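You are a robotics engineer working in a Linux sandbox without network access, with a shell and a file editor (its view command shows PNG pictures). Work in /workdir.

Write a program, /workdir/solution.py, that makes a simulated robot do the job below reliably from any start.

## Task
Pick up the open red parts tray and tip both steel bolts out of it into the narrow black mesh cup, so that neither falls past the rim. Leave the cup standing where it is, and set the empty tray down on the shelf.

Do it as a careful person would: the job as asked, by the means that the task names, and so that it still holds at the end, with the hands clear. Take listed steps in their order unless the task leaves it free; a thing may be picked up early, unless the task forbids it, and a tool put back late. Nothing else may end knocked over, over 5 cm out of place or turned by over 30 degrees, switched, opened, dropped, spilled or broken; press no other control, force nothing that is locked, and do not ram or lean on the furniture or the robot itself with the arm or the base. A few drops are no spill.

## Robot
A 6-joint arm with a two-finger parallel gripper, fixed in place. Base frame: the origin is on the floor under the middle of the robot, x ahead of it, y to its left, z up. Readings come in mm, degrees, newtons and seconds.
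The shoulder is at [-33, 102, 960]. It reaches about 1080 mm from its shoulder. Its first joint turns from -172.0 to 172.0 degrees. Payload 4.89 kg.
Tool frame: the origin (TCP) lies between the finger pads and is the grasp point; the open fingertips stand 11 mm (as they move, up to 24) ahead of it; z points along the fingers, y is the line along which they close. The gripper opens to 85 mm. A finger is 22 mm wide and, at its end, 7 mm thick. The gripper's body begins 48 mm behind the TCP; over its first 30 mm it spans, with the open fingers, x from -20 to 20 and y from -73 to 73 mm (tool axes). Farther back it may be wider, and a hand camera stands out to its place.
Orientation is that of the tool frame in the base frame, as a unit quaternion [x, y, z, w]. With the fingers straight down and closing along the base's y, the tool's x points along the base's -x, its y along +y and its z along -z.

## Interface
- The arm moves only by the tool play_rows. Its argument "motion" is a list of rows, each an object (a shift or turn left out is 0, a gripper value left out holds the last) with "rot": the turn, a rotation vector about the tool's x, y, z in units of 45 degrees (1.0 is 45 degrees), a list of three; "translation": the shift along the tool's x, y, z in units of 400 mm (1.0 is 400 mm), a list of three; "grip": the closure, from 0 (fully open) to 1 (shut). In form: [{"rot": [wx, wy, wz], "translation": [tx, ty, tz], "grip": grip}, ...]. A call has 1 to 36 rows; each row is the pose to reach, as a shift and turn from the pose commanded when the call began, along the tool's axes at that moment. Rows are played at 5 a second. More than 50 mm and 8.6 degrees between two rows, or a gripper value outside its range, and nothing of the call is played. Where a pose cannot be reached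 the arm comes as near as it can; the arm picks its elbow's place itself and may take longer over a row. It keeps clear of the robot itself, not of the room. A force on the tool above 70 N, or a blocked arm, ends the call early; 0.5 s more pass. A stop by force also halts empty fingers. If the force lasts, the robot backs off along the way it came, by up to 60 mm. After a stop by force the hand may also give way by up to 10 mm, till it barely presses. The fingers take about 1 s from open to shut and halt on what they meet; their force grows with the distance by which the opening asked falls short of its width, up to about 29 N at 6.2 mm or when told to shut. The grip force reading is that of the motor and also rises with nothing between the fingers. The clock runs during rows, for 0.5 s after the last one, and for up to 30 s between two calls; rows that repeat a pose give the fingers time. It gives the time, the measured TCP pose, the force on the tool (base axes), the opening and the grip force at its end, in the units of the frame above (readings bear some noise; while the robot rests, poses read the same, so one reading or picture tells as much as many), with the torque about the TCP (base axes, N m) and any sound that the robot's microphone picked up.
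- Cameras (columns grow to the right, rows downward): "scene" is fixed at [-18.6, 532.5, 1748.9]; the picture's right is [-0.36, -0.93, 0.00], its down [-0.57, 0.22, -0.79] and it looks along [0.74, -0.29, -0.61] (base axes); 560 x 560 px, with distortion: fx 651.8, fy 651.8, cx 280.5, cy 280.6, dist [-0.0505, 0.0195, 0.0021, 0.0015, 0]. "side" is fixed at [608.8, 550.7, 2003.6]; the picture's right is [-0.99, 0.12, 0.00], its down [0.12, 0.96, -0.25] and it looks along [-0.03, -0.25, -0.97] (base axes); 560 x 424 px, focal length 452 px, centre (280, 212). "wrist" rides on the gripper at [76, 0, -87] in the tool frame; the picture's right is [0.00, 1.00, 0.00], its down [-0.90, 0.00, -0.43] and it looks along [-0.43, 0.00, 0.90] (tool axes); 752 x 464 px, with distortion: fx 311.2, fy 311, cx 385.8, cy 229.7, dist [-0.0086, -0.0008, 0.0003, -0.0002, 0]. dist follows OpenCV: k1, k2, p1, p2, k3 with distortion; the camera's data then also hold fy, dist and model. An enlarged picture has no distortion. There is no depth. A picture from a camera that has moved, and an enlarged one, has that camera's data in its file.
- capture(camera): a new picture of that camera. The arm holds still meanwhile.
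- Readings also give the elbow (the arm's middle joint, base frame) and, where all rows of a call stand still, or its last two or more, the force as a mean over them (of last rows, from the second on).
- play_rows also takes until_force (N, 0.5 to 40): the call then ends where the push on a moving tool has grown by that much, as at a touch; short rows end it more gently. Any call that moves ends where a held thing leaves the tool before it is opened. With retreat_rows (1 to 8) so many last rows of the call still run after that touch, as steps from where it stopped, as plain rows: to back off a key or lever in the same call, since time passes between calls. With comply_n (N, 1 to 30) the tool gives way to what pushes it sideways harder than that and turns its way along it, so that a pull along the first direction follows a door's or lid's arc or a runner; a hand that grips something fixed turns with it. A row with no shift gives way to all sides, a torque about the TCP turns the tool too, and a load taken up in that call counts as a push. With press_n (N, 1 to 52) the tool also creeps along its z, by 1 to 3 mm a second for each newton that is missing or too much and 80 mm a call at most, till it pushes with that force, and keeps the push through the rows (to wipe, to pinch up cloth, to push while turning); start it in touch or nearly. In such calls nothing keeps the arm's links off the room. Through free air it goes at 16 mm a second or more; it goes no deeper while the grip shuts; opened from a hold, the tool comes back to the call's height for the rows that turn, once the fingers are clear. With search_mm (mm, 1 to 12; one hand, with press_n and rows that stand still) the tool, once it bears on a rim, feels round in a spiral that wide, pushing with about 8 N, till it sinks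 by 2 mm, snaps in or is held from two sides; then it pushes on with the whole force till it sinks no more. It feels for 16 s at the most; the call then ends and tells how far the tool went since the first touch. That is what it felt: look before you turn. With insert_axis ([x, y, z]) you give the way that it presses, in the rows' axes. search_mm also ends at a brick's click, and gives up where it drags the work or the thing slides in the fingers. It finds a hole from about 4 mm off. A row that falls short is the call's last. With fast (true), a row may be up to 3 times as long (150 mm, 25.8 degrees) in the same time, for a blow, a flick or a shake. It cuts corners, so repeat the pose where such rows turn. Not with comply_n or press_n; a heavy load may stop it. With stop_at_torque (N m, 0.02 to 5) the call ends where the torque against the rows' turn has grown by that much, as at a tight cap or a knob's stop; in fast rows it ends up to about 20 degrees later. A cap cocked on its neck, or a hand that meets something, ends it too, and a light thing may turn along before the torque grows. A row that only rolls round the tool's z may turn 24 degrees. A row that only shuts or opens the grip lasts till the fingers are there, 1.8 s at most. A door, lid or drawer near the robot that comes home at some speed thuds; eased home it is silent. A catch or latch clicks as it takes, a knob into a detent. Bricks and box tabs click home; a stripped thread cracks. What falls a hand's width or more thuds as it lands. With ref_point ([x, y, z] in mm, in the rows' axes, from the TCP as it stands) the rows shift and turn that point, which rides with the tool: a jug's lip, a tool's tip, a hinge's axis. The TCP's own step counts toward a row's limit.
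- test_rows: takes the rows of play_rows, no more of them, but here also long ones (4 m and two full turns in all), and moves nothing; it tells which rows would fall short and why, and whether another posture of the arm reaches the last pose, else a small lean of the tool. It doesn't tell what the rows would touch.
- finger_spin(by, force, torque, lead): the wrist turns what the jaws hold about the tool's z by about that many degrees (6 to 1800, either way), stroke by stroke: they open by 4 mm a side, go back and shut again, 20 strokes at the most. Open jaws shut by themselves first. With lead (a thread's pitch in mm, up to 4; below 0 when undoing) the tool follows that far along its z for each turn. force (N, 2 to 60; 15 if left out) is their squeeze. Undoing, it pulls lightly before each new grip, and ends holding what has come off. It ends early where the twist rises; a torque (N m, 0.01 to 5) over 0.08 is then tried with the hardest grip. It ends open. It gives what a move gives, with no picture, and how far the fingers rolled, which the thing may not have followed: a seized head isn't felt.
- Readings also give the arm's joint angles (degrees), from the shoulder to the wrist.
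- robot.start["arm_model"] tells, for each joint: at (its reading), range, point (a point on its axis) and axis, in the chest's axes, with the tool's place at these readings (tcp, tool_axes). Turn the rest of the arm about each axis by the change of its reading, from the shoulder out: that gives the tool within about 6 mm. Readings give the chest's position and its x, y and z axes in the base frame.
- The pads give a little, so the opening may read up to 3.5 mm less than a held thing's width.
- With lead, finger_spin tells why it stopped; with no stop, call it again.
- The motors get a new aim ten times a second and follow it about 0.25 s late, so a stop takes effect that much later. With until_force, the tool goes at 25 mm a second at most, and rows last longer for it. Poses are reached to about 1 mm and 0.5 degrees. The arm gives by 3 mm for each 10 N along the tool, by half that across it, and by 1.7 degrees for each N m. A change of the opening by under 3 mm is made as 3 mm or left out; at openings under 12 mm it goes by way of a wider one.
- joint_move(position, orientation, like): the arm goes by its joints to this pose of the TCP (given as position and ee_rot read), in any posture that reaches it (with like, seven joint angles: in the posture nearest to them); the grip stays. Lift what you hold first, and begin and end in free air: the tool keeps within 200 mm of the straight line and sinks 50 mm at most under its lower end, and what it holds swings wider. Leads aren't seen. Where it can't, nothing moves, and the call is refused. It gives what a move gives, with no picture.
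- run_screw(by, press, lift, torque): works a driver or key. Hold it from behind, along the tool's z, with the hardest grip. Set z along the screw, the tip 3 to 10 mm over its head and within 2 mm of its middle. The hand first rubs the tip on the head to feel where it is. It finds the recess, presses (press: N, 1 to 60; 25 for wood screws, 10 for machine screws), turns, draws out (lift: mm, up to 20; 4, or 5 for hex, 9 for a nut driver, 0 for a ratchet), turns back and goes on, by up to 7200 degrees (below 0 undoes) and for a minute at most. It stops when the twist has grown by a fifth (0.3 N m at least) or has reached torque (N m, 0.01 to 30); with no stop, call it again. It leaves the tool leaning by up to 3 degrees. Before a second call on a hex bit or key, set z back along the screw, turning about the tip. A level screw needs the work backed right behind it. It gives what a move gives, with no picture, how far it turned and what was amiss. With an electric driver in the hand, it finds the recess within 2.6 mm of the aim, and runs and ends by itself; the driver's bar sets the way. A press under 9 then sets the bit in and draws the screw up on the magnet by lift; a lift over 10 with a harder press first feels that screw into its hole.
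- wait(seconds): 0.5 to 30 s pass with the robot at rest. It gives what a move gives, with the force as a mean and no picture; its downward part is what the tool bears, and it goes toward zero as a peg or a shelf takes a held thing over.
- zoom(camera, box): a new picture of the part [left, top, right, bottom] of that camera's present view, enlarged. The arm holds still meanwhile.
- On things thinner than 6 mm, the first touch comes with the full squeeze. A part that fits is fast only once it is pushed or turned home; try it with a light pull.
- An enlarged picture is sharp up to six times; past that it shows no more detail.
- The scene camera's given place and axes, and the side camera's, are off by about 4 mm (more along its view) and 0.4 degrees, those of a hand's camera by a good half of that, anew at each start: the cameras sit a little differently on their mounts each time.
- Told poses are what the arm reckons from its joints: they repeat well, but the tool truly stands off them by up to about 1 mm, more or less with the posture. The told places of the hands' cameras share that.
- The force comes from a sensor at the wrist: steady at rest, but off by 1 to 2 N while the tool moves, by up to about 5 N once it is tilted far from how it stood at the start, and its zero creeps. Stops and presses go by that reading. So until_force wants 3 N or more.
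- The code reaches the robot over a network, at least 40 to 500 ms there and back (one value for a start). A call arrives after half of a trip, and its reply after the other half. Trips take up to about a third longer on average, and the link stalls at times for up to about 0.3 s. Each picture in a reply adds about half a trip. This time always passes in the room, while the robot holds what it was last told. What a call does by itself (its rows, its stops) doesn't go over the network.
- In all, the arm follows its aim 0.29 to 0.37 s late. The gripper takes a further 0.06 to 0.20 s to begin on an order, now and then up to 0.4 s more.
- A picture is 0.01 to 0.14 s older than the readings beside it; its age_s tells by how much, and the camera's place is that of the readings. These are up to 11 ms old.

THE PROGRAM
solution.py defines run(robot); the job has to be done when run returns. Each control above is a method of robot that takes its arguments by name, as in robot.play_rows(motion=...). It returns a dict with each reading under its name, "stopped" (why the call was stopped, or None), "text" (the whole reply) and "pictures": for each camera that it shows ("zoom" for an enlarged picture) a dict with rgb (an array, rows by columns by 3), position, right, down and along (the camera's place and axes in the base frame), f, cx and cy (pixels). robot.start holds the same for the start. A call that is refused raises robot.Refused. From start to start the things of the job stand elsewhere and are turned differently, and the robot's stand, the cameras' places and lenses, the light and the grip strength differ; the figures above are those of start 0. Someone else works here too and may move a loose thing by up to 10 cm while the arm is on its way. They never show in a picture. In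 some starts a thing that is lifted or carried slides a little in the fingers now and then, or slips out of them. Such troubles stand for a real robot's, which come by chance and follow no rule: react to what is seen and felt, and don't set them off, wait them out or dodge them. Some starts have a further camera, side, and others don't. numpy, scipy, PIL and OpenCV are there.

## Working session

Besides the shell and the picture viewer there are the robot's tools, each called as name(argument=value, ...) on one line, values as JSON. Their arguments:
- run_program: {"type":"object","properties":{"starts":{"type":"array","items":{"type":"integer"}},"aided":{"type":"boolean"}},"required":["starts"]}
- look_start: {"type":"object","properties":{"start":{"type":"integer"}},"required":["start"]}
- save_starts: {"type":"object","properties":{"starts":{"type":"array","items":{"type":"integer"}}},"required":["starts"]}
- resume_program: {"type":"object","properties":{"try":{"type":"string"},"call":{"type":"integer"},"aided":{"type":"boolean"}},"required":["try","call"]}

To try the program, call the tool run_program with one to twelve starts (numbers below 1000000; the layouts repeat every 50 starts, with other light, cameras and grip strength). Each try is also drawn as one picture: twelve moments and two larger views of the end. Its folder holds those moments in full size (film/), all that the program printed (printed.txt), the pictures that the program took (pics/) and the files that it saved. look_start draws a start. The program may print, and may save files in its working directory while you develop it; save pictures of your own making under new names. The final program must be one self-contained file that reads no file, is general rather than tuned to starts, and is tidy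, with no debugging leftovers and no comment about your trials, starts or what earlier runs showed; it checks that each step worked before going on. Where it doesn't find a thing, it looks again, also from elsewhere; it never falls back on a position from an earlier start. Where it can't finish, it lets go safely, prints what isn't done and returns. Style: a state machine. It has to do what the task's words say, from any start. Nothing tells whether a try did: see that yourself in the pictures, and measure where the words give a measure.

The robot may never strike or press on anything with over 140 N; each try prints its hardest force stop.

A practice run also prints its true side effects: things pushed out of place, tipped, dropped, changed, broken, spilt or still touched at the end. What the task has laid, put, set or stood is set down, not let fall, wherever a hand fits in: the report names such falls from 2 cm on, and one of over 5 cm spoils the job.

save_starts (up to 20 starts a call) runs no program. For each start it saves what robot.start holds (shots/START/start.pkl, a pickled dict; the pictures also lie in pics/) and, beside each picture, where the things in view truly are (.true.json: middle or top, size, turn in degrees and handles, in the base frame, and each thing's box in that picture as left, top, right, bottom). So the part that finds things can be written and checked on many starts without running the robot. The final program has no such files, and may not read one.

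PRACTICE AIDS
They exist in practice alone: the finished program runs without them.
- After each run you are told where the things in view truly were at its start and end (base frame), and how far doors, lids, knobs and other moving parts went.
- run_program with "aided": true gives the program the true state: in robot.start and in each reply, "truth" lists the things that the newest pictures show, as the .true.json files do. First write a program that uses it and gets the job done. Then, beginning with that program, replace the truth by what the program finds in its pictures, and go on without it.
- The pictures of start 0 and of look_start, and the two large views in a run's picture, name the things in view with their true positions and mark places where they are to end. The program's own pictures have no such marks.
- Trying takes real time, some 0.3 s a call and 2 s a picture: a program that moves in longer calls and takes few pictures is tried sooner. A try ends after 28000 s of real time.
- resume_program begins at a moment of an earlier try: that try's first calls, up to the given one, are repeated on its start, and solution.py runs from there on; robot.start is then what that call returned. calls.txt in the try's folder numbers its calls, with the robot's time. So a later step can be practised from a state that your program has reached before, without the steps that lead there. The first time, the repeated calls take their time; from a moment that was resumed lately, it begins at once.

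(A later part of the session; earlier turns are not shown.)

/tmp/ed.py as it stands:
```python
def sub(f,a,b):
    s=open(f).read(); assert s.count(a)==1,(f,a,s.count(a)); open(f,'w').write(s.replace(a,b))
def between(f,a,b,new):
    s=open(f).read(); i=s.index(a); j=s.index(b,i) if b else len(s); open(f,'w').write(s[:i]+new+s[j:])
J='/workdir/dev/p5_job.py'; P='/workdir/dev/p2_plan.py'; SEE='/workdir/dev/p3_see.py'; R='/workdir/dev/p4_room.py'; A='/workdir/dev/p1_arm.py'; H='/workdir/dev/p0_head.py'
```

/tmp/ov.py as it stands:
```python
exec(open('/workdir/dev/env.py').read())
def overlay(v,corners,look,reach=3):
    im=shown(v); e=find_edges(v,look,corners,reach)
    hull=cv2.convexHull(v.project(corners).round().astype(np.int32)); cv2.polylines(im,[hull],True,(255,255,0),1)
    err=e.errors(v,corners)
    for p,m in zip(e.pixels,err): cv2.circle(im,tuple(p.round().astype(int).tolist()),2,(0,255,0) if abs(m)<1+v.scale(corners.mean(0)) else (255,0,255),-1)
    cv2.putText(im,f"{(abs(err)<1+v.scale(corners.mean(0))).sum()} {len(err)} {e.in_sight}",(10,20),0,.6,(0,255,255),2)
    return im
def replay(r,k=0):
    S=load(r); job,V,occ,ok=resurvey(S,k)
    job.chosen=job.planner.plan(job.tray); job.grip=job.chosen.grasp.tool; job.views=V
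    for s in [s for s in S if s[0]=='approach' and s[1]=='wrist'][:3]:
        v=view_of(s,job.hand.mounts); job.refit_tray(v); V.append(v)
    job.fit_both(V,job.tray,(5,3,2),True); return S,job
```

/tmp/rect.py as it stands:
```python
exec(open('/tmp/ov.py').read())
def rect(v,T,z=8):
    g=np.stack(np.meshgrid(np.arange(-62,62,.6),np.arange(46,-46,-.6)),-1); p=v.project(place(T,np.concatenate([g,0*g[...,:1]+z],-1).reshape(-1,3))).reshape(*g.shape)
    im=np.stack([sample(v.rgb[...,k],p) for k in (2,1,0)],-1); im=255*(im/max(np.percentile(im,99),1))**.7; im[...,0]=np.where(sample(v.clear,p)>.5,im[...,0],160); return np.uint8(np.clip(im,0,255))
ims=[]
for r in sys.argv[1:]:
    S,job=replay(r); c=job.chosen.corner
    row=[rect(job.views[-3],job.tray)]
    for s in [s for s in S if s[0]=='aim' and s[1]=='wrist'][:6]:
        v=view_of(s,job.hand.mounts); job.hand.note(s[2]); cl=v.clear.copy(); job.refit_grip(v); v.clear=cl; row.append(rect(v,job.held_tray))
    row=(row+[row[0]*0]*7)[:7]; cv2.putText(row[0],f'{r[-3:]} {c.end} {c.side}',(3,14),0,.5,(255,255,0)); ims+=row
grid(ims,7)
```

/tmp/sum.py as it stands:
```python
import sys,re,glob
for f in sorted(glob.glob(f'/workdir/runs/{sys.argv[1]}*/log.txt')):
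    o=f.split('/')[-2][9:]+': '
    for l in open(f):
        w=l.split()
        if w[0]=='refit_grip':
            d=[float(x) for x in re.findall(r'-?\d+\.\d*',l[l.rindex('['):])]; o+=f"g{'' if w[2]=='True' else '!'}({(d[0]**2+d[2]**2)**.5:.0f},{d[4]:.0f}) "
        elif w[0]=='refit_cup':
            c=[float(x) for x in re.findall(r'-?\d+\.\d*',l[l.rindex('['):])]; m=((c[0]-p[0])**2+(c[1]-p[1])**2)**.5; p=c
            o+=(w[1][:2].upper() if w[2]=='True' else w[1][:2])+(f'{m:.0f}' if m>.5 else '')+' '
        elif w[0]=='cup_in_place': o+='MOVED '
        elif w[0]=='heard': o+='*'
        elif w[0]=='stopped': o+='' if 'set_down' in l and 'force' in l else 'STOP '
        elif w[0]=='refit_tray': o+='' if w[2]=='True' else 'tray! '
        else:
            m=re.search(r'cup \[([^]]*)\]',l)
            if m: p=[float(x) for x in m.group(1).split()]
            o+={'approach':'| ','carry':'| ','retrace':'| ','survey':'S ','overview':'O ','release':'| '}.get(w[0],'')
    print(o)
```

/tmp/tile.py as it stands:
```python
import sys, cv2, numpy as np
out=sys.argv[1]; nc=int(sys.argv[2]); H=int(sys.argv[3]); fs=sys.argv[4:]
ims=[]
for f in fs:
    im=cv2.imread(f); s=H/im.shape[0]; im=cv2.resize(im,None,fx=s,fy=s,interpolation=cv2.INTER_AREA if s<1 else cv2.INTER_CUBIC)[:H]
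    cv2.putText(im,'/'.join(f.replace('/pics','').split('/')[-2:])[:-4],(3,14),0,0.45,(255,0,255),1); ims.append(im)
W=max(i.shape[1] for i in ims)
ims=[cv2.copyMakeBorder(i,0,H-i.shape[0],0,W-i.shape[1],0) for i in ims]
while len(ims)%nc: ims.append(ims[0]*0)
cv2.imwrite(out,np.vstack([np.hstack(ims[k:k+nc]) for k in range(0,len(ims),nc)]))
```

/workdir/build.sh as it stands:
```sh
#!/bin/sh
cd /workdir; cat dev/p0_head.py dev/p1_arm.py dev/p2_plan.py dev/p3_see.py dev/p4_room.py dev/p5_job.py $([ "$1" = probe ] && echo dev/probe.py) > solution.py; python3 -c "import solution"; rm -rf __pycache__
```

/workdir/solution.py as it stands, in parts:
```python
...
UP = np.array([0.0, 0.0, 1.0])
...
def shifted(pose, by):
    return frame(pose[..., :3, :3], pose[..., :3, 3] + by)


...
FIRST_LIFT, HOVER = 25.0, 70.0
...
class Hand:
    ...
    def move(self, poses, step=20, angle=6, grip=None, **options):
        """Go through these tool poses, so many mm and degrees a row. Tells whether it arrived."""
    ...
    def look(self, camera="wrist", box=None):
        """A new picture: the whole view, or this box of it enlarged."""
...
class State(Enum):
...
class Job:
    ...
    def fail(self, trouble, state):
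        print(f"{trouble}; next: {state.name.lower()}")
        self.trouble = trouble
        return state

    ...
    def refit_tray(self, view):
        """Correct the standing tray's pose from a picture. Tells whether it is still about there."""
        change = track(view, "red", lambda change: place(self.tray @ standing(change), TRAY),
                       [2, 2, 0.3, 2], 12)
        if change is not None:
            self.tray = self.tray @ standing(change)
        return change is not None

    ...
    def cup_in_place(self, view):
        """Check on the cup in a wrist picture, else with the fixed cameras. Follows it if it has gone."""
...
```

```bash
cd /workdir; python3 /tmp/sum.py 026; python3 /tmp/rect.py 026_start812 026_start850 026_start862 026_start900 026_start912 026_start950 026_start962 026_start1000; python3 -c "
import cv2; im=cv2.imread('/tmp/t.png'); cv2.imwrite('/tmp/t.png',cv2.resize(im[:,207:],None,fx=.7,fy=.7,interpolation=cv2.INTER_AREA))"
```

```text
1000: O S wr SC | g(3,0) wr SC | g(3,0) wr SC g(4,0) WR g(3,0) WR g(3,0) WR *g(4,0) WR g(4,0) WR | g(3,0) wr SC g(3,0) | WR 
461: O S wr sc SI | g(2,-0) wr SC | g(2,-0) WR g(3,-1) WR g(3,-1) WR g(3,-0) WR g(3,-0) WR g(4,-0) WR | g(2,-0) WR g(2,-0) | WR 
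511: O S WR | g(1,0) wr SC | g(1,-0) WR g(1,-1) WR g(1,-0) WR g(1,-0) WR *g(0,-0) WR g(1,-0) WR5 | g(1,0) WR g(1,0) | WR6 
812: O S WR | g(1,-0) WR | g(3,-0) wr SC g(2,-0) WR g(2,-0) WR g(2,-0) WR g(2,-0) WR g(2,-0) WR4 | g(0,-0) WR6 g(1,0) | WR 
850: O S wr SC | g(1,-0) wr SC | g(2,-0) wr SC g(1,-0) WR g(1,-1) WR g(1,-0) WR g(1,-1) WR g(1,-0) WR4 | g(1,-0) wr SC3 g(2,-0) | WR 
862: O S WR | g(1,-0) WR | g(2,-1) wr SC g(1,-0) WR g(1,-0) WR g(1,-0) WR g(1,-0) WR g(1,-0) WR3 | g(0,-0) WR4 g(1,0) | WR 
900: O S wr SC | g(2,-0) wr SC | g(4,-4) wr SC g(4,-4) WR g(4,-5) WR g(4,-5) WR *g(4,-5) WR3 g(5,-5) WR4 | g(4,-4) wr SC g(6,-6) | WR5 
912: O S WR | g(2,-0) WR | g(0,-0) wr SC g(1,-0) WR g(1,-0) WR g(0,-0) WR g(0,-0) WR7 g(0,-0) WR | g(1,-1) WR3 g(1,-1) | WR 
950: O S wr SC | g(2,0) wr SC | g(2,-0) wr SC g(2,-0) WR g(2,-0) WR g(2,-0) WR *g(1,-0) WR g(2,-0) WR3 | g(1,-1) wr SC8 g(1,-0) | WR 
962: O S WR | g(3,-0) WR | g(1,-0) wr SC g(2,-0) WR g(2,-0) WR g(1,-0) WR g(1,-0) WR9 g(1,-0) WR | g(3,-0) WR4 g(3,-0) | WR 
```

View /tmp/t.png

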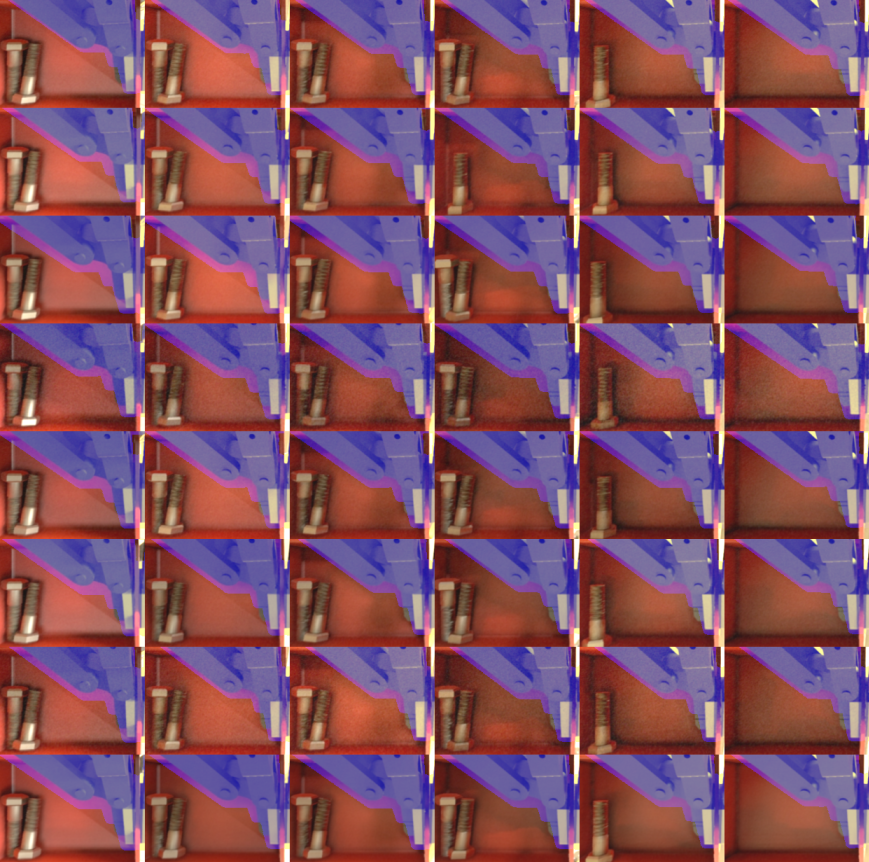

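View /workdir/runs/026_start962/film.png

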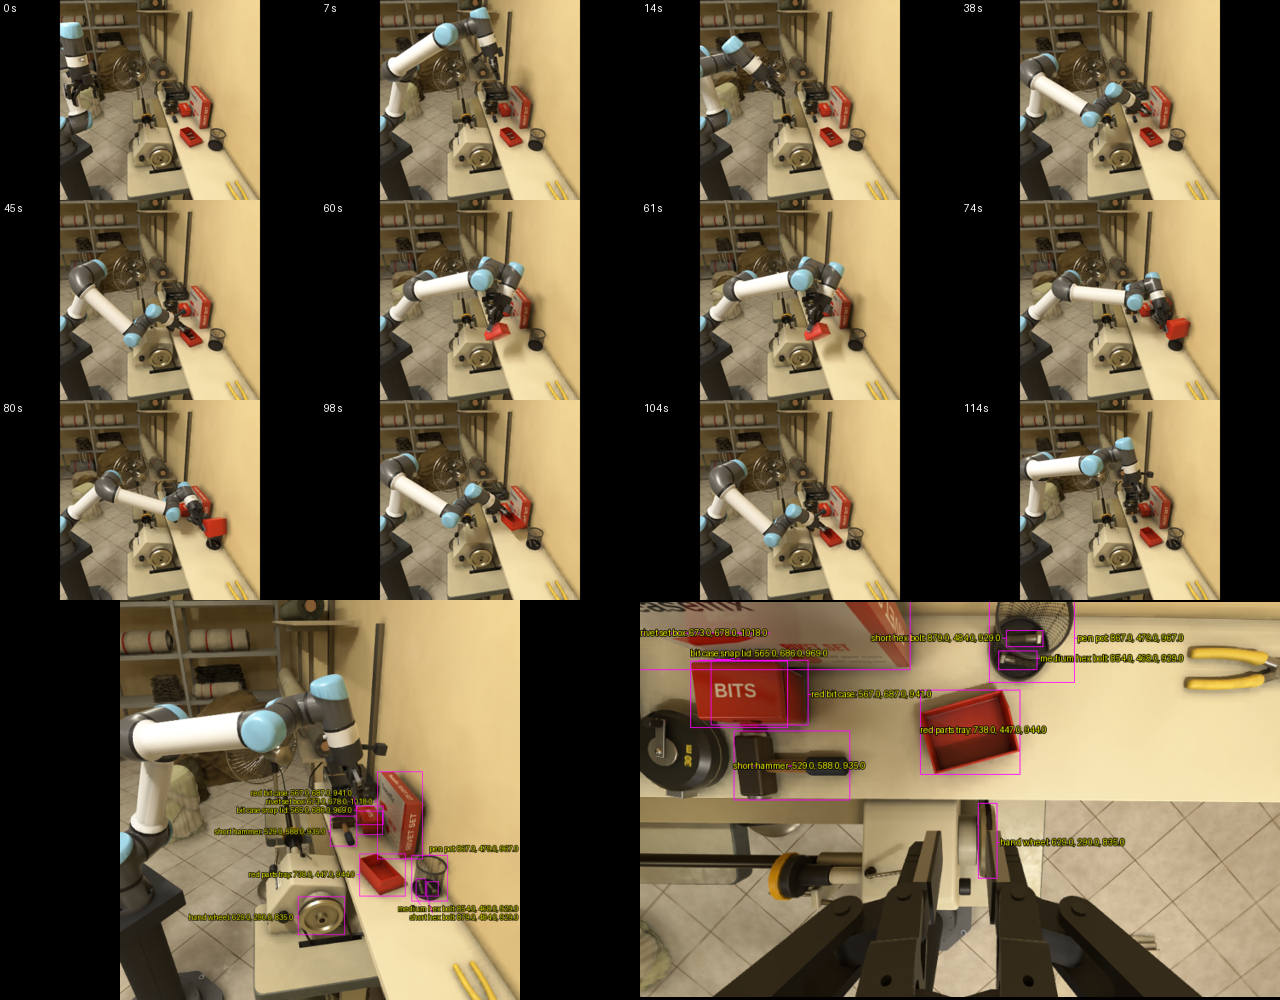

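```bash
cd /workdir; ./build.sh; awk 'length>107{print FILENAME": "FNR": "length}' solution.py; wc -l solution.py; python3 - <<'E'
import re,ast,collections
src=open('/workdir/solution.py').read(); t=ast.parse(src)
names=collections.Counter(re.findall(r'[A-Za-z_]\w*',src))
defs=set()
for n in ast.walk(t):
    if isinstance(n,(ast.FunctionDef,ast.ClassDef)): defs.add(n.name)
    elif isinstance(n,ast.Name) and isinstance(n.ctx,ast.Store): defs.add(n.id)
    elif isinstance(n,ast.Attribute) and isinstance(n.ctx,ast.Store): defs.add(n.attr)
    elif isinstance(n,ast.arg): defs.add(n.arg)
print([d for d in defs if names[d]<2])
E
grep -n -i "open(\|pickle\|truth\|trial\|debug" solution.py; sed -n '/-- planning/,/^def shortfall/p' solution.py; sed -n '/def set_down/,/def release/p' solution.py
```

```text
1261 solution.py
['approach', 'lift', 'give_up', 'inspect', 'survey', 'overview']
# ---------------------------------------------------------------- planning

UNSAFE = 100.0
GRIP_HEIGHT = 48.0
FIRST_LIFT, HOVER = 25.0, 70.0
RISE_POSES = 4
WALL_GAP = 3.5

# The tilts at which the pour halts. The bolts can leave a front (-1) or a back (1) corner
# from its spill tilt on, and most have left by the main tilt.
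POUR_TILTS = (55.0, 68.0, 80.0, 92.0, 105.0, 113.0, 121.0, 129.0)
ENTRY_TILT, MAIN_TILT = POUR_TILTS[0], POUR_TILTS[4]
SPILL_TILT = {-1: 80.0, 1: 92.0}

# Tilts, and how far the tray's lowest point stays above the rim at each. Past upright,
# that point is the lip, which hangs over the open mouth.
RIM_GAPS = (ENTRY_TILT, 80, 92, 105), (14, 5, 4, 2)

TRAY_POINTS = np.unique(np.array(
    [(a + b) / 2 for a in TRAY for b in TRAY if (abs(a - b) < 3).sum() >= 2]).round(), axis=0)


@dataclass
class Corner:
    """A corner to pour from, and how: end is the sign of its x, side that of its y.

    The bolts are gathered straight into the corner, then poured at the slant, an angle from
    the tray's length. They come down so far ahead of the lip and so far aside, toward the
    long wall. Their scatter is given as a cost.
    """
    end: int
    side: int
    slant: float
    ahead: float
    aside: float
    scatter: float

    @property
    def lip(self):
        height = TRAY_HEIGHT if self.side > 0 else TRAY_FRONT_HEIGHT
        return np.array([self.end * TRAY_HALF_LENGTH, self.side * TRAY_HALF_WIDTH, height])

    @property
    def throw(self):
        return np.array([self.ahead, self.end * self.side * self.aside, 0])

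    def downhill(self, tilts):
        """The direction, in the tray's frame, in which the bolts run at these tilts."""
        slant = np.interp(tilts, POUR_TILTS[:2], [45, self.slant])
        return self.side * (slant if self.end > 0 else 180 - slant)

    def tipped(self, tilts):
        """The tray's rotations when it pours from this corner along the base's x."""
        return turn(1, tilts) @ turn(2, -self.downhill(tilts))


# The steep slant lets the tray pour along the room's wall, into a cup that stands against it.
CORNERS = [Corner(end, *way) for end in (-1, 1) for way in (
    (1, 45, 19, 0, 0.0), (-1, 50, 27, 10, 0.2), (-1, 83, 23, 26, 3.0))]


@dataclass
class Grasp:
    """The tool's pose in the tray's frame, and the corners that it leaves free to pour from."""
    tool: np.ndarray
    corners: list

    @property
    def blindness(self):
        """A cost for a camera that hangs low, from where it can't see how the tray is held."""
        return 15 * max(-0.2 - self.tool[2, 0], 0)


@dataclass
class Plan:
    cost: float
    grasp: Grasp
    corner: Corner
    bearing: float
    carry: np.ndarray


def wall_grasps():
    """Pinches on the three high walls, with the hand leaning in the wall's plane."""
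    back, side = TRAY_HALF_WIDTH - TRAY_WALL / 2, TRAY_HALF_LENGTH - TRAY_WALL / 2
    grasps = []
    for camera, lean in itertools.product((0, 180), (-50, -40, -30, -15, 0, 15, 30, 40, 50)):
        pitch = turn(1, 180 + lean) @ turn(2, camera)
        opposite = [corner for corner in CORNERS if corner.side < 0]
        grasps.append(Grasp(frame(pitch, [0, back, GRIP_HEIGHT]), opposite))
        for end in (-1, 1):
            spot = [end * side, 12 - max(0, lean) / 5 + min(0, lean) / 10, GRIP_HEIGHT]
            opposite = [corner for corner in CORNERS if corner.end != end]
            grasps.append(Grasp(frame(turn(2, 90) @ pitch, spot), opposite))
    return grasps


def shortfall(value, least, ample):
    def set_down(self):
        """Lower the tray until the shelf takes it. If it is stopped sooner, try another place."""
        if not self.hand.pinches_wall:
            return State.RELEASE
        view = self.hand.look()
        self.refit_grip(view)
        self.cup_in_place(view)
        way = self.planner.way_down(self.chosen.grasp.tool, np.array(self.way_back[::-1]), self.barred)
        self.tray = way[-1]
        free_air = way[:-1][way[:-1, 2, 3] < self.held_tray[2, 3] + 10]
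        if not len(free_air) or self.move_tray(free_air):
            self.move_tray(shifted(self.tray, -10 * UP)[None], 3, 3, until_force=4)
        if not self.hand.pinches_wall:
            return State.RELEASE
        doubt = 10 if self.refit_grip(self.hand.look()) else 10 + FIRST_LIFT
        height = lowest(self.held_tray) - self.room.level
        if height < doubt or len(self.barred) > 2:
            return State.RELEASE
        self.barred.append(self.tray[:3, 3])
        self.way_back = [self.tray, shifted(self.tray, (height + FIRST_LIFT) * UP)]
        self.hand.move([shifted(self.hand.pose, FIRST_LIFT * UP)], 10)
        return self.fail("the tray was stopped above the shelf", State.SET_DOWN)

    def release(self):
```

run_program(starts=[20,21,22,23,24,25,26,27,28,29,30,31])

```text
start 20: the program ran to its end; ended at 117 s after 56 calls; force stops 0; side effects: none; picture: runs/027_start20/film.png
truly, at the start (base frame, mm): red parts tray middle [694.0, 404.0, 944.0], turned 27.0 degrees; pen pot middle [853.0, 303.0, 967.0], turned 92.0 degrees; medium hex bolt middle [693.0, 405.0, 929.0], turned 24.0 degrees; short hex bolt middle [726.0, 414.0, 929.0], turned -159.0 degrees
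truly, at the end (base frame, mm): red parts tray middle [694.0, 403.0, 944.0], turned 27.0 degrees; pen pot middle [839.0, 305.0, 967.0], turned 90.0 degrees; medium hex bolt middle [849.0, 293.0, 929.0], turned -43.0 degrees; short hex bolt middle [833.0, 312.0, 930.0], turned 176.0 degrees; rivet set box middle [602.0, 607.0, 1018.0], turned -45.0 degrees; bit case snap lid middle [494.0, 615.0, 969.0], turned to -0.0 degrees (shut 0.0, open 100.0); short hammer middle [458.0, 517.0, 935.0], turned -45.0 degrees; hand wheel middle [559.0, 219.0, 835.0], turned to 0.0 degrees (shut 0.0, open 360.0); red bit case middle [496.0, 616.0, 941.0], turned -45.0 degrees
truly, parts that move: bit case snap lid turns from 0 (shut) to 100 (open) degrees: -0 at the start, -0 to -0 on the way, -0 at the end; hand wheel turns from 0 (shut) to 360 (open) degrees: 0 at the start, 0 to 0 on the way, 0 at the end
Done: the bolts lie in the standing cup and the tray stands empty on the shelf.

start 21: the program ran to its end; ended at 121 s after 55 calls; force stops 0; side effects: none; picture: runs/027_start21/film.png
truly, at the start (base frame, mm): red parts tray middle [748.0, 442.0, 944.0], turned -176.0 degrees; pen pot middle [867.0, 237.0, 967.0], turned 132.0 degrees; medium hex bolt middle [748.0, 440.0, 929.0], turned -179.0 degrees; short hex bolt middle [714.0, 444.0, 929.0], turned -3.0 degrees
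truly, at the end (base frame, mm): red parts tray middle [748.0, 442.0, 944.0], turned -176.0 degrees; pen pot middle [866.0, 236.0, 967.0], turned 132.0 degrees; medium hex bolt middle [863.0, 254.0, 930.0], turned -98.0 degrees; short hex bolt middle [874.0, 227.0, 929.0], turned 75.0 degrees; rivet set box middle [637.0, 643.0, 1018.0], turned -45.0 degrees; bit case snap lid middle [530.0, 650.0, 969.0], turned to -0.0 degrees (shut 0.0, open 100.0); short hammer middle [494.0, 553.0, 935.0], turned -45.0 degrees; hand wheel middle [594.0, 255.0, 835.0], turned to 0.0 degrees (shut 0.0, open 360.0); red bit case middle [531.0, 652.0, 941.0], turned -45.0 degrees
truly, parts that move: bit case snap lid turns from 0 (shut) to 100 (open) degrees: -0 at the start, -0 to -0 on the way, -0 at the end; hand wheel turns from 0 (shut) to 360 (open) degrees: 0 at the start, 0 to 0 on the way, 0 at the end
Done: the bolts lie in the standing cup and the tray stands empty on the shelf.

start 22: the program ran to its end; ended at 103 s after 53 calls; force stops 0; side effects: none; picture: runs/027_start22/film.png
truly, at the start (base frame, mm): red parts tray middle [648.0, 376.0, 944.0], turned -38.0 degrees; pen pot middle [872.0, 250.0, 967.0], turned 122.0 degrees; medium hex bolt middle [649.0, 378.0, 929.0], turned -41.0 degrees; short hex bolt middle [670.0, 352.0, 929.0], turned 135.0 degrees
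truly, at the end (base frame, mm): red parts tray middle [648.0, 376.0, 944.0], turned -38.0 degrees; pen pot middle [871.0, 255.0, 967.0], turned 122.0 degrees; medium hex bolt middle [885.0, 260.0, 945.0], turned -108.0 degrees; short hex bolt middle [889.0, 248.0, 945.0], turned -83.0 degrees; hand wheel middle [594.0, 255.0, 835.0], turned to 0.0 degrees (shut 0.0, open 360.0); rivet set box middle [637.0, 643.0, 1018.0], turned -45.0 degrees; short hammer middle [494.0, 553.0, 935.0], turned -45.0 degrees; bit case snap lid middle [530.0, 650.0, 969.0], turned to -0.0 degrees (shut 0.0, open 100.0); red bit case middle [531.0, 652.0, 941.0], turned -45.0 degrees
truly, parts that move: bit case snap lid turns from 0 (shut) to 100 (open) degrees: -0 at the start, -0 to -0 on the way, -0 at the end; hand wheel turns from 0 (shut) to 360 (open) degrees: 0 at the start, 0 to 0 on the way, 0 at the end
Done: the bolts lie in the standing cup and the tray stands empty on the shelf.

start 23: the program ran to its end; ended at 155 s after 75 calls; force stops 0; side effects: none; picture: runs/027_start23/film.png
truly, at the start (base frame, mm): red parts tray middle [531.0, 459.0, 944.0], turned -42.0 degrees; pen pot middle [675.0, 437.0, 967.0], turned 42.0 degrees; medium hex bolt middle [532.0, 460.0, 929.0], turned -45.0 degrees; short hex bolt middle [552.0, 433.0, 929.0], turned 132.0 degrees
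truly, at the end (base frame, mm): red parts tray middle [530.0, 460.0, 944.0], turned -42.0 degrees; pen pot middle [615.0, 361.0, 967.0], turned 41.0 degrees; medium hex bolt middle [598.0, 362.0, 929.0], turned 167.0 degrees; short hex bolt middle [621.0, 351.0, 929.0], turned -13.0 degrees; rivet set box middle [566.0, 643.0, 1018.0], turned -45.0 degrees; short hammer middle [423.0, 553.0, 935.0], turned -45.0 degrees; bit case snap lid middle [459.0, 650.0, 969.0], turned to -0.0 degrees (shut 0.0, open 100.0); red bit case middle [460.0, 652.0, 941.0], turned -45.0 degrees; hand wheel middle [523.0, 255.0, 835.0], turned to 0.0 degrees (shut 0.0, open 360.0); long measuring tape middle [318.0, 679.0, 950.0], turned 35.0 degrees
truly, parts that move: bit case snap lid turns from 0 (shut) to 100 (open) degrees: -0 at the start, -0 to -0 on the way, -0 at the end; hand wheel turns from 0 (shut) to 360 (open) degrees: 0 at the start, 0 to 0 on the way, 0 at the end
the hand met something over the tray; next: release
Done: the bolts lie in the standing cup and the tray stands empty on the shelf.

start 24: the program ran to its end; ended at 118 s after 57 calls; force stops 0; side effects: none; picture: runs/027_start24/film.png
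truly, at the start (base frame, mm): red parts tray middle [734.0, 507.0, 944.0], turned 3.0 degrees; pen pot middle [860.0, 384.0, 967.0], turned 38.0 degrees; medium hex bolt middle [734.0, 508.0, 929.0], turned 0.0 degrees; short hex bolt middle [767.0, 503.0, 929.0], turned 176.0 degrees
truly, at the end (base frame, mm): red parts tray middle [734.0, 506.0, 944.0], turned 2.0 degrees; pen pot middle [862.0, 382.0, 967.0], turned 39.0 degrees; medium hex bolt middle [881.0, 380.0, 929.0], turned 170.0 degrees; short hex bolt middle [870.0, 379.0, 937.0], turned 68.0 degrees; rivet set box middle [637.0, 713.0, 1018.0], turned -45.0 degrees; bit case snap lid middle [530.0, 721.0, 969.0], turned to -0.0 degrees (shut 0.0, open 100.0); short hammer middle [494.0, 624.0, 935.0], turned -45.0 degrees; hand wheel middle [594.0, 326.0, 835.0], turned to 0.0 degrees (shut 0.0, open 360.0); red bit case middle [531.0, 723.0, 941.0], turned -45.0 degrees
truly, parts that move: bit case snap lid turns from 0 (shut) to 100 (open) degrees: -0 at the start, -0 to -0 on the way, -0 at the end; hand wheel turns from 0 (shut) to 360 (open) degrees: 0 at the start, 0 to 0 on the way, 0 at the end
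Done: the bolts lie in the standing cup and the tray stands empty on the shelf.

start 25: the program ran to its end; ended at 134 s after 55 calls; force stops 0; side effects: none; picture: runs/027_start25/film.png
truly, at the start (base frame, mm): red parts tray middle [664.0, 466.0, 944.0], turned -82.0 degrees; pen pot middle [747.0, 353.0, 967.0], turned 51.0 degrees; medium hex bolt middle [665.0, 466.0, 929.0], turned -85.0 degrees; short hex bolt middle [664.0, 432.0, 929.0], turned 92.0 degrees
truly, at the end (base frame, mm): red parts tray middle [664.0, 466.0, 944.0], turned -82.0 degrees; pen pot middle [749.0, 350.0, 967.0], turned 49.0 degrees; medium hex bolt middle [739.0, 365.0, 929.0], turned 117.0 degrees; short hex bolt middle [743.0, 347.0, 929.0], turned -83.0 degrees; rivet set box middle [673.0, 678.0, 1018.0], turned -45.0 degrees; short hammer middle [529.0, 588.0, 935.0], turned -45.0 degrees; bit case snap lid middle [565.0, 686.0, 969.0], turned to -0.0 degrees (shut 0.0, open 100.0); hand wheel middle [629.0, 290.0, 835.0], turned to 0.0 degrees (shut 0.0, open 360.0); red bit case middle [567.0, 687.0, 941.0], turned -45.0 degrees
truly, parts that move: bit case snap lid turns from 0 (shut) to 100 (open) degrees: -0 at the start, -0 to -0 on the way, -0 at the end; hand wheel turns from 0 (shut) to 360 (open) degrees: 0 at the start, 0 to 0 on the way, 0 at the end
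Done: the bolts lie in the standing cup and the tray stands empty on the shelf.

start 26: the program ran to its end; ended at 112 s after 56 calls; force stops 0; side effects: none; picture: runs/027_start26/film.png
truly, at the start (base frame, mm): red parts tray middle [700.0, 416.0, 944.0], turned 44.0 degrees; pen pot middle [841.0, 331.0, 967.0], turned 15.0 degrees; medium hex bolt middle [699.0, 417.0, 929.0], turned 41.0 degrees; short hex bolt middle [727.0, 435.0, 929.0], turned -143.0 degrees
truly, at the end (base frame, mm): red parts tray middle [700.0, 415.0, 944.0], turned 44.0 degrees; pen pot middle [838.0, 329.0, 967.0], turned 16.0 degrees; medium hex bolt middle [842.0, 343.0, 929.0], turned -104.0 degrees; short hex bolt middle [847.0, 337.0, 937.0], turned 41.0 degrees; rivet set box middle [673.0, 607.0, 1018.0], turned -45.0 degrees; short hammer middle [529.0, 518.0, 935.0], turned -45.0 degrees; bit case snap lid middle [565.0, 615.0, 969.0], turned to -0.0 degrees (shut 0.0, open 100.0); red bit case middle [566.0, 617.0, 941.0], turned -45.0 degrees; hand wheel middle [629.0, 219.0, 835.0], turned to 0.0 degrees (shut 0.0, open 360.0)
truly, parts that move: hand wheel turns from 0 (shut) to 360 (open) degrees: 0 at the start, 0 to 0 on the way, 0 at the end; bit case snap lid turns from 0 (shut) to 100 (open) degrees: -0 at the start, -0 to -0 on the way, -0 at the end
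Done: the bolts lie in the standing cup and the tray stands empty on the shelf.

start 27: the program ran to its end; ended at 142 s after 55 calls; force stops 0; side effects: none; picture: runs/027_start27/film.png
truly, at the start (base frame, mm): red parts tray middle [699.0, 352.0, 944.0], turned 93.0 degrees; pen pot middle [962.0, 309.0, 967.0], turned 39.0 degrees; medium hex bolt middle [698.0, 352.0, 929.0], turned 90.0 degrees; short hex bolt middle [703.0, 385.0, 929.0], turned -93.0 degrees
truly, at the end (base frame, mm): red parts tray middle [699.0, 352.0, 944.0], turned 93.0 degrees; pen pot middle [960.0, 313.0, 967.0], turned 39.0 degrees; medium hex bolt middle [971.0, 304.0, 929.0], turned -39.0 degrees; short hex bolt middle [947.0, 310.0, 945.0], turned -32.0 degrees; rivet set box middle [673.0, 607.0, 1018.0], turned -45.0 degrees; hand wheel middle [629.0, 219.0, 835.0], turned to 0.0 degrees (shut 0.0, open 360.0); short hammer middle [529.0, 518.0, 935.0], turned -45.0 degrees; bit case snap lid middle [565.0, 615.0, 969.0], turned to -0.0 degrees (shut 0.0, open 100.0); red bit case middle [566.0, 617.0, 941.0], turned -45.0 degrees
truly, parts that move: bit case snap lid turns from 0 (shut) to 100 (open) degrees: -0 at the start, -0 to -0 on the way, -0 at the end; hand wheel turns from 0 (shut) to 360 (open) degrees: 0 at the start, 0 to 0 on the way, 0 at the end
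there is no room to tip further; next: retrace
Done: the bolts lie in the standing cup and the tray stands empty on the shelf.

start 28: the program ran to its end; ended at 112 s after 56 calls; force stops 0; side effects: none; picture: runs/027_start28/film.png
truly, at the start (base frame, mm): red parts tray middle [629.0, 454.0, 944.0], turned -144.0 degrees; pen pot middle [837.0, 265.0, 967.0], turned 112.0 degrees; medium hex bolt middle [630.0, 453.0, 929.0], turned -147.0 degrees; short hex bolt middle [599.0, 439.0, 929.0], turned 29.0 degrees
truly, at the end (base frame, mm): red parts tray middle [629.0, 454.0, 944.0], turned -144.0 degrees; pen pot middle [836.0, 264.0, 967.0], turned 112.0 degrees; medium hex bolt middle [843.0, 272.0, 929.0], turned -76.0 degrees; short hex bolt middle [846.0, 252.0, 929.0], turned 139.0 degrees; rivet set box middle [637.0, 642.0, 1018.0], turned -45.0 degrees; short hammer middle [494.0, 553.0, 935.0], turned -45.0 degrees; bit case snap lid middle [530.0, 650.0, 969.0], turned to -0.0 degrees (shut 0.0, open 100.0); red bit case middle [531.0, 652.0, 941.0], turned -45.0 degrees; hand wheel middle [594.0, 255.0, 835.0], turned to 0.0 degrees (shut 0.0, open 360.0); long measuring tape middle [389.0, 679.0, 950.0], turned 35.0 degrees
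truly, parts that move: bit case snap lid turns from 0 (shut) to 100 (open) degrees: -0 at the start, -0 to -0 on the way, -0 at the end; hand wheel turns from 0 (shut) to 360 (open) degrees: 0 at the start, 0 to 0 on the way, 0 at the end
Done: the bolts lie in the standing cup and the tray stands empty on the shelf.

start 29: the program ran to its end; ended at 119 s after 54 calls; force stops 0; side effects: none; picture: runs/027_start29/film.png
truly, at the start (base frame, mm): red parts tray middle [645.0, 472.0, 944.0], turned -16.0 degrees; pen pot middle [873.0, 380.0, 967.0], turned 22.0 degrees; medium hex bolt middle [646.0, 473.0, 929.0], turned -19.0 degrees; short hex bolt middle [676.0, 458.0, 929.0], turned 158.0 degrees
truly, at the end (base frame, mm): red parts tray middle [645.0, 472.0, 944.0], turned -16.0 degrees; pen pot middle [872.0, 382.0, 967.0], turned 23.0 degrees; medium hex bolt middle [857.0, 370.0, 930.0], turned -40.0 degrees; short hex bolt middle [879.0, 389.0, 929.0], turned -44.0 degrees; rivet set box middle [637.0, 713.0, 1018.0], turned -45.0 degrees; short hammer middle [494.0, 624.0, 935.0], turned -45.0 degrees; hand wheel middle [594.0, 326.0, 835.0], turned to 0.0 degrees (shut 0.0, open 360.0); bit case snap lid middle [530.0, 721.0, 969.0], turned to -0.0 degrees (shut 0.0, open 100.0); red bit case middle [531.0, 723.0, 941.0], turned -45.0 degrees
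truly, parts that move: bit case snap lid turns from 0 (shut) to 100 (open) degrees: -0 at the start, -0 to -0 on the way, -0 at the end; hand wheel turns from 0 (shut) to 360 (open) degrees: 0 at the start, 0 to 0 on the way, 0 at the end
Done: the bolts lie in the standing cup and the tray stands empty on the shelf.

start 30: the program ran to its end; ended at 114 s after 58 calls; force stops 0; side effects: none; picture: runs/027_start30/film.png
truly, at the start (base frame, mm): red parts tray middle [783.0, 436.0, 944.0], turned 23.0 degrees; pen pot middle [957.0, 333.0, 967.0], turned -43.0 degrees; medium hex bolt middle [782.0, 438.0, 929.0], turned 21.0 degrees; short hex bolt middle [815.0, 445.0, 929.0], turned -163.0 degrees
truly, at the end (base frame, mm): red parts tray middle [783.0, 437.0, 944.0], turned 24.0 degrees; pen pot middle [950.0, 335.0, 967.0], turned -46.0 degrees; medium hex bolt middle [960.0, 351.0, 930.0], turned 63.0 degrees; short hex bolt middle [943.0, 320.0, 930.0], turned 58.0 degrees; rivet set box middle [673.0, 678.0, 1018.0], turned -45.0 degrees; hand wheel middle [629.0, 290.0, 835.0], turned to 0.0 degrees (shut 0.0, open 360.0); bit case snap lid middle [565.0, 686.0, 969.0], turned to -0.0 degrees (shut 0.0, open 100.0); short hammer middle [529.0, 588.0, 935.0], turned -45.0 degrees; red bit case middle [567.0, 687.0, 941.0], turned -45.0 degrees
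truly, parts that move: bit case snap lid turns from 0 (shut) to 100 (open) degrees: -0 at the start, -0 to -0 on the way, -0 at the end; hand wheel turns from 0 (shut) to 360 (open) degrees: 0 at the start, 0 to 0 on the way, 0 at the end
Done: the bolts lie in the standing cup and the tray stands empty on the shelf.

start 31: the program ran to its end; ended at 114 s after 56 calls; force stops 0; side effects: none; picture: runs/027_start31/film.png
truly, at the start (base frame, mm): red parts tray middle [687.0, 408.0, 944.0], turned -150.0 degrees; pen pot middle [828.0, 216.0, 967.0], turned -145.0 degrees; medium hex bolt middle [687.0, 407.0, 929.0], turned -153.0 degrees; short hex bolt middle [655.0, 396.0, 929.0], turned 24.0 degrees
truly, at the end (base frame, mm): red parts tray middle [687.0, 407.0, 944.0], turned -150.0 degrees; pen pot middle [830.0, 217.0, 967.0], turned -145.0 degrees; medium hex bolt middle [839.0, 214.0, 929.0], turned 26.0 degrees; short hex bolt middle [823.0, 198.0, 934.0], turned -123.0 degrees; rivet set box middle [673.0, 607.0, 1018.0], turned -45.0 degrees; short hammer middle [529.0, 517.0, 935.0], turned -45.0 degrees; bit case snap lid middle [565.0, 615.0, 969.0], turned to -0.0 degrees (shut 0.0, open 100.0); red bit case middle [567.0, 616.0, 941.0], turned -45.0 degrees; hand wheel middle [629.0, 219.0, 835.0], turned to 0.0 degrees (shut 0.0, open 360.0)
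truly, parts that move: bit case snap lid turns from 0 (shut) to 100 (open) degrees: -0 at the start, -0 to -0 on the way, -0 at the end; hand wheel turns from 0 (shut) to 360 (open) degrees: 0 at the start, 0 to 0 on the way, 0 at the end
Done: the bolts lie in the standing cup and the tray stands empty on the shelf.
```

```bash
cd /workdir; cat runs/027_start23/calls.txt | cut -c1-150 | head -48; ls runs/027_start23/pics | grep png | tr '\n' ' '
```

```text
1 0.1 s capture
2 3.5 s play_rows
3 3.6 s capture
4 8.0 s play_rows
5 8.1 s capture
6 10.9 s play_rows
7 10.9 s capture
8 14.1 s play_rows
9 14.2 s capture
10 21.1 s play_rows
11 21.2 s capture
12 24.0 s play_rows
13 24.1 s capture
14 25.8 s play_rows
15 25.9 s capture
16 33.9 s play_rows
17 34.0 s capture
18 38.0 s play_rows
19 38.1 s capture
20 39.5 s play_rows
21 40.8 s play_rows
22 42.5 s play_rows
23 49.6 s play_rows
24 49.7 s capture
25 52.5 s play_rows
26 52.5 s capture
27 55.7 s play_rows
28 55.8 s capture
29 62.7 s play_rows
30 62.8 s capture
31 70.8 s play_rows
32 77.1 s play_rows
33 77.2 s capture
34 78.9 s play_rows
35 79.0 s capture
36 87.6 s play_rows
37 87.7 s capture
38 91.8 s play_rows
39 91.8 s capture
40 95.0 s play_rows
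41 95.1 s capture
42 97.7 s play_rows
43 99.6 s play_rows
44 99.6 s capture
45 99.8 s capture
46 102.6 s play_rows
47 109.4 s play_rows
48 109.4 s capture
000_scene.png 000_side.png 000_wrist.png 001_scene.png 003_wrist.png 006_wrist.png 008_wrist.png 011_wrist.png 014_wrist.png 016_wrist.png 018_wrist.png 021_wrist.png 023_wrist.png 030_wrist.png 032_wrist.png 035_wrist.png 038_wrist.png 043_wrist.png 045_wrist.png 048_wrist.png 050_wrist.png 053_wrist.png 056_wrist.png 057_scene.png 061_wrist.png 063_wrist.png 066_wrist.png 068_wrist.png 070_wrist.png 073_wrist.png 079_wrist.png 080_scene.png 083_wrist.png 088_wrist.png 089_zoom.png 092_wrist.png 093_zoom.png 
```

View /workdir/runs/027_start23/film.png

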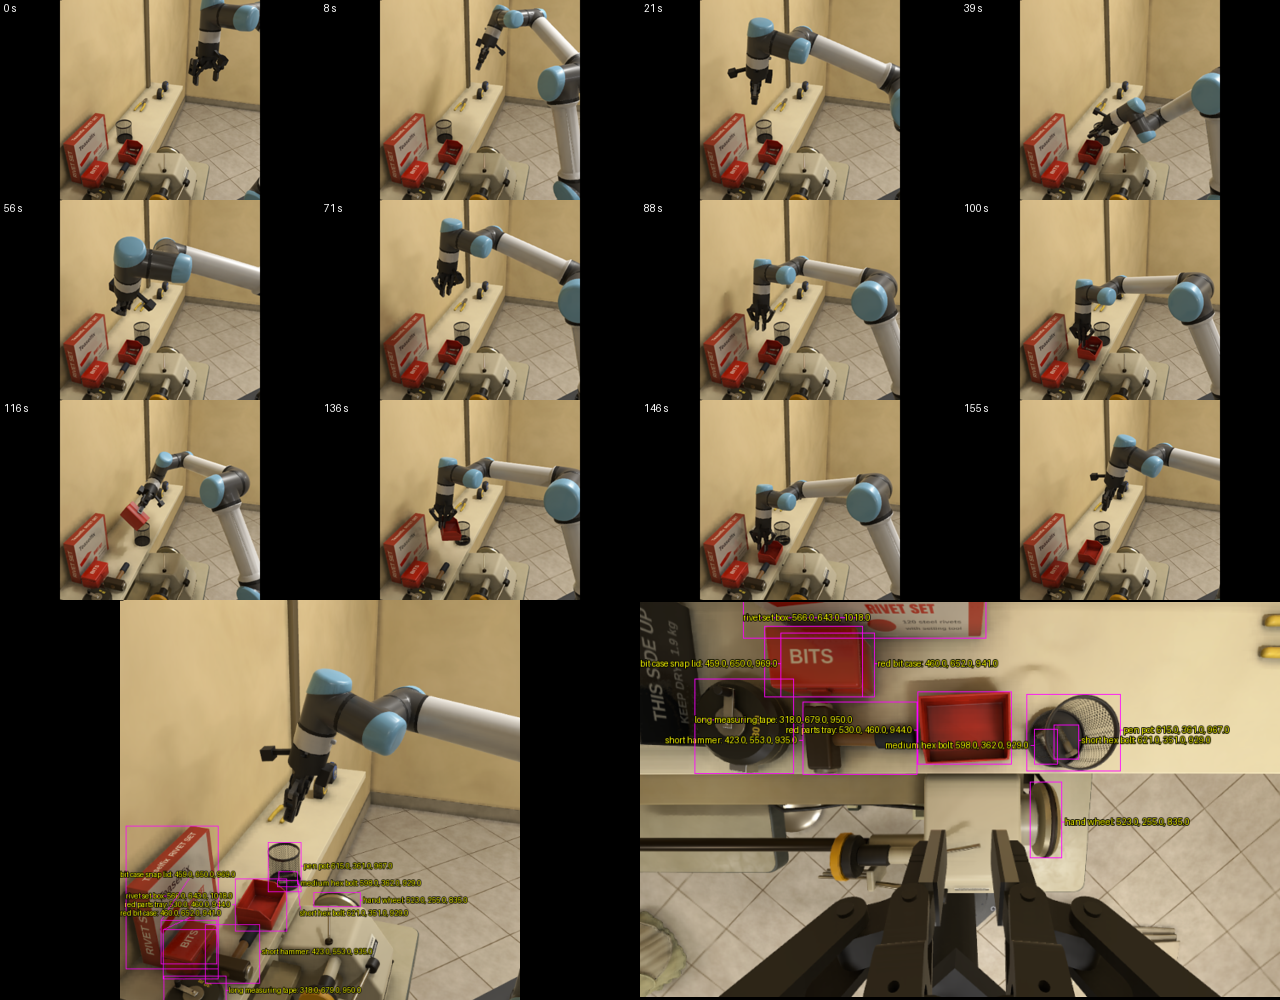

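```bash
cd /workdir/runs/027_start23; python3 /tmp/tile.py /tmp/t.png 2 400 pics/018_wrist.png pics/021_wrist.png pics/023_wrist.png film/03_39s.png
```

```text
(no output)
```

View /tmp/t.png

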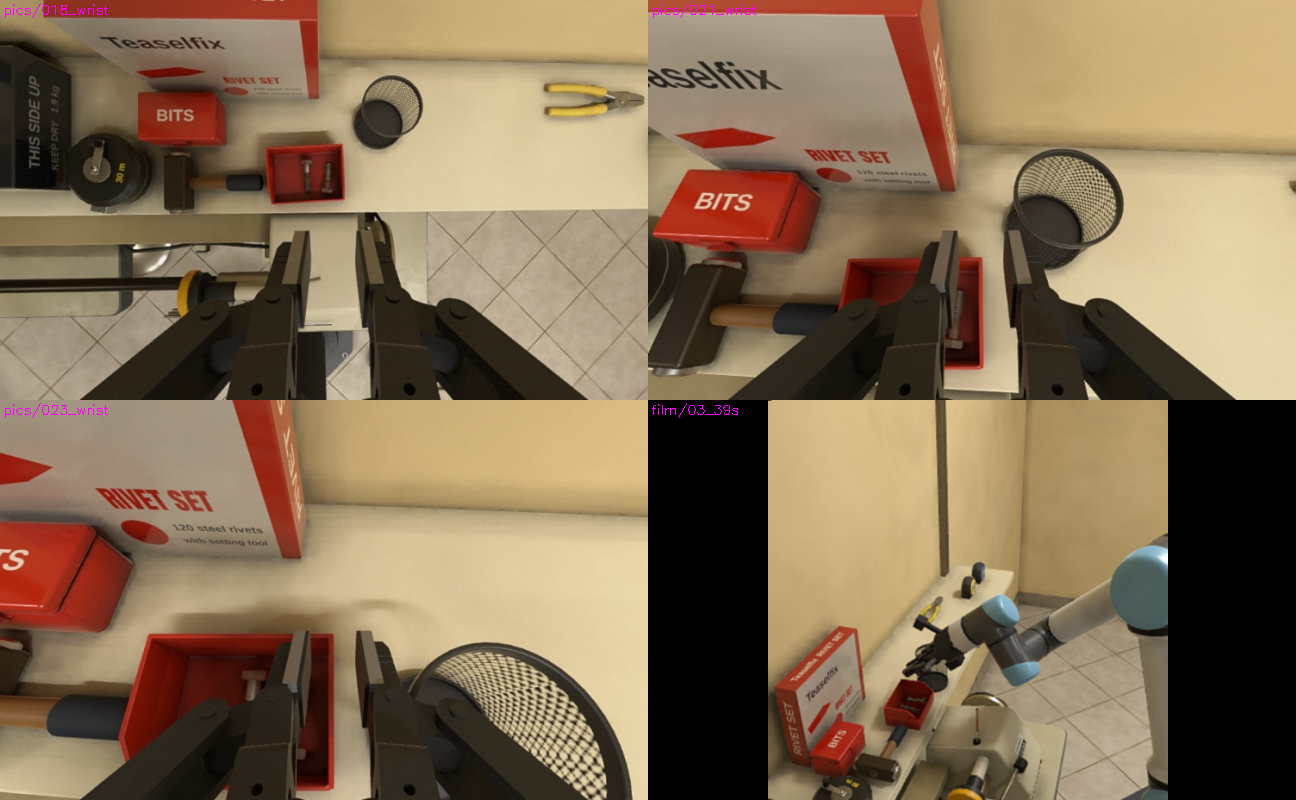

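```bash
cd /workdir; cat > /tmp/e1.py <<'E'
exec(open('/tmp/ed.py').read())
between(J,"        for height in (HOVER - 20, 0, None):","        if not self.has_tipped:\n            self.fit_both",'''        for height in (HOVER - 20, 0):
            self.views.append(self.hand.look())
            if not (self.refit_tray(self.views[-1]) and self.cup_in_place(self.views[-1])):
                return self.fail("the tray or the cup has been moved", State.RELEASE)
            if not self.hand.move([shifted(self.tray @ self.grip, height * UP)], 10, until_force=6):
                return self.fail("the hand met something over the tray", State.RELEASE)
        self.views.append(self.hand.look())
        if not self.refit_tray(self.views[-1]):
            return self.fail("the tray has been moved", State.RELEASE)
''')
E
cp solution.py /tmp/solution_027.py; python3 /tmp/e1.py; ./build.sh probe; sed -n '/def approach/,/def grasp/p' solution.py; cat runs/027_start23/pics/023_wrist.json | head -c 600
```

```text
    def approach(self):
        """Come down over the tray's wall, making sure that the things have not been moved."""
        if not self.travel(shifted(self.tray @ self.grip, (HOVER + 50) * UP)):
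            return self.fail("the way to the tray was blocked", State.SURVEY)
        for height in (HOVER - 20, 0):
            self.views.append(self.hand.look())
            if not (self.refit_tray(self.views[-1]) and self.cup_in_place(self.views[-1])):
                return self.fail("the tray or the cup has been moved", State.RELEASE)
            if not self.hand.move([shifted(self.tray @ self.grip, height * UP)], 10, until_force=6):
                return self.fail("the hand met something over the tray", State.RELEASE)
        self.views.append(self.hand.look())
        if not self.refit_tray(self.views[-1]):
            return self.fail("the tray has been moved", State.RELEASE)
        if not self.has_tipped:
            self.fit_both(self.views, self.tray, (5, 3, 2), True)
        return State.GRASP

    def grasp(self):
{"position": [568.0, 412.7, 1130.4], "right": [0.7448, -0.6672, -0.0042], "down": [-0.6084, -0.6767, -0.4147], "along": [0.2739, 0.3115, -0.9099], "f": 311.2, "cx": 385.8, "cy": 229.7, "fy": 311.0, "dist": [-0.0086, -0.0008, 0.0003, -0.0002, 0], "model": "radial", "age_s": 0.097}
```

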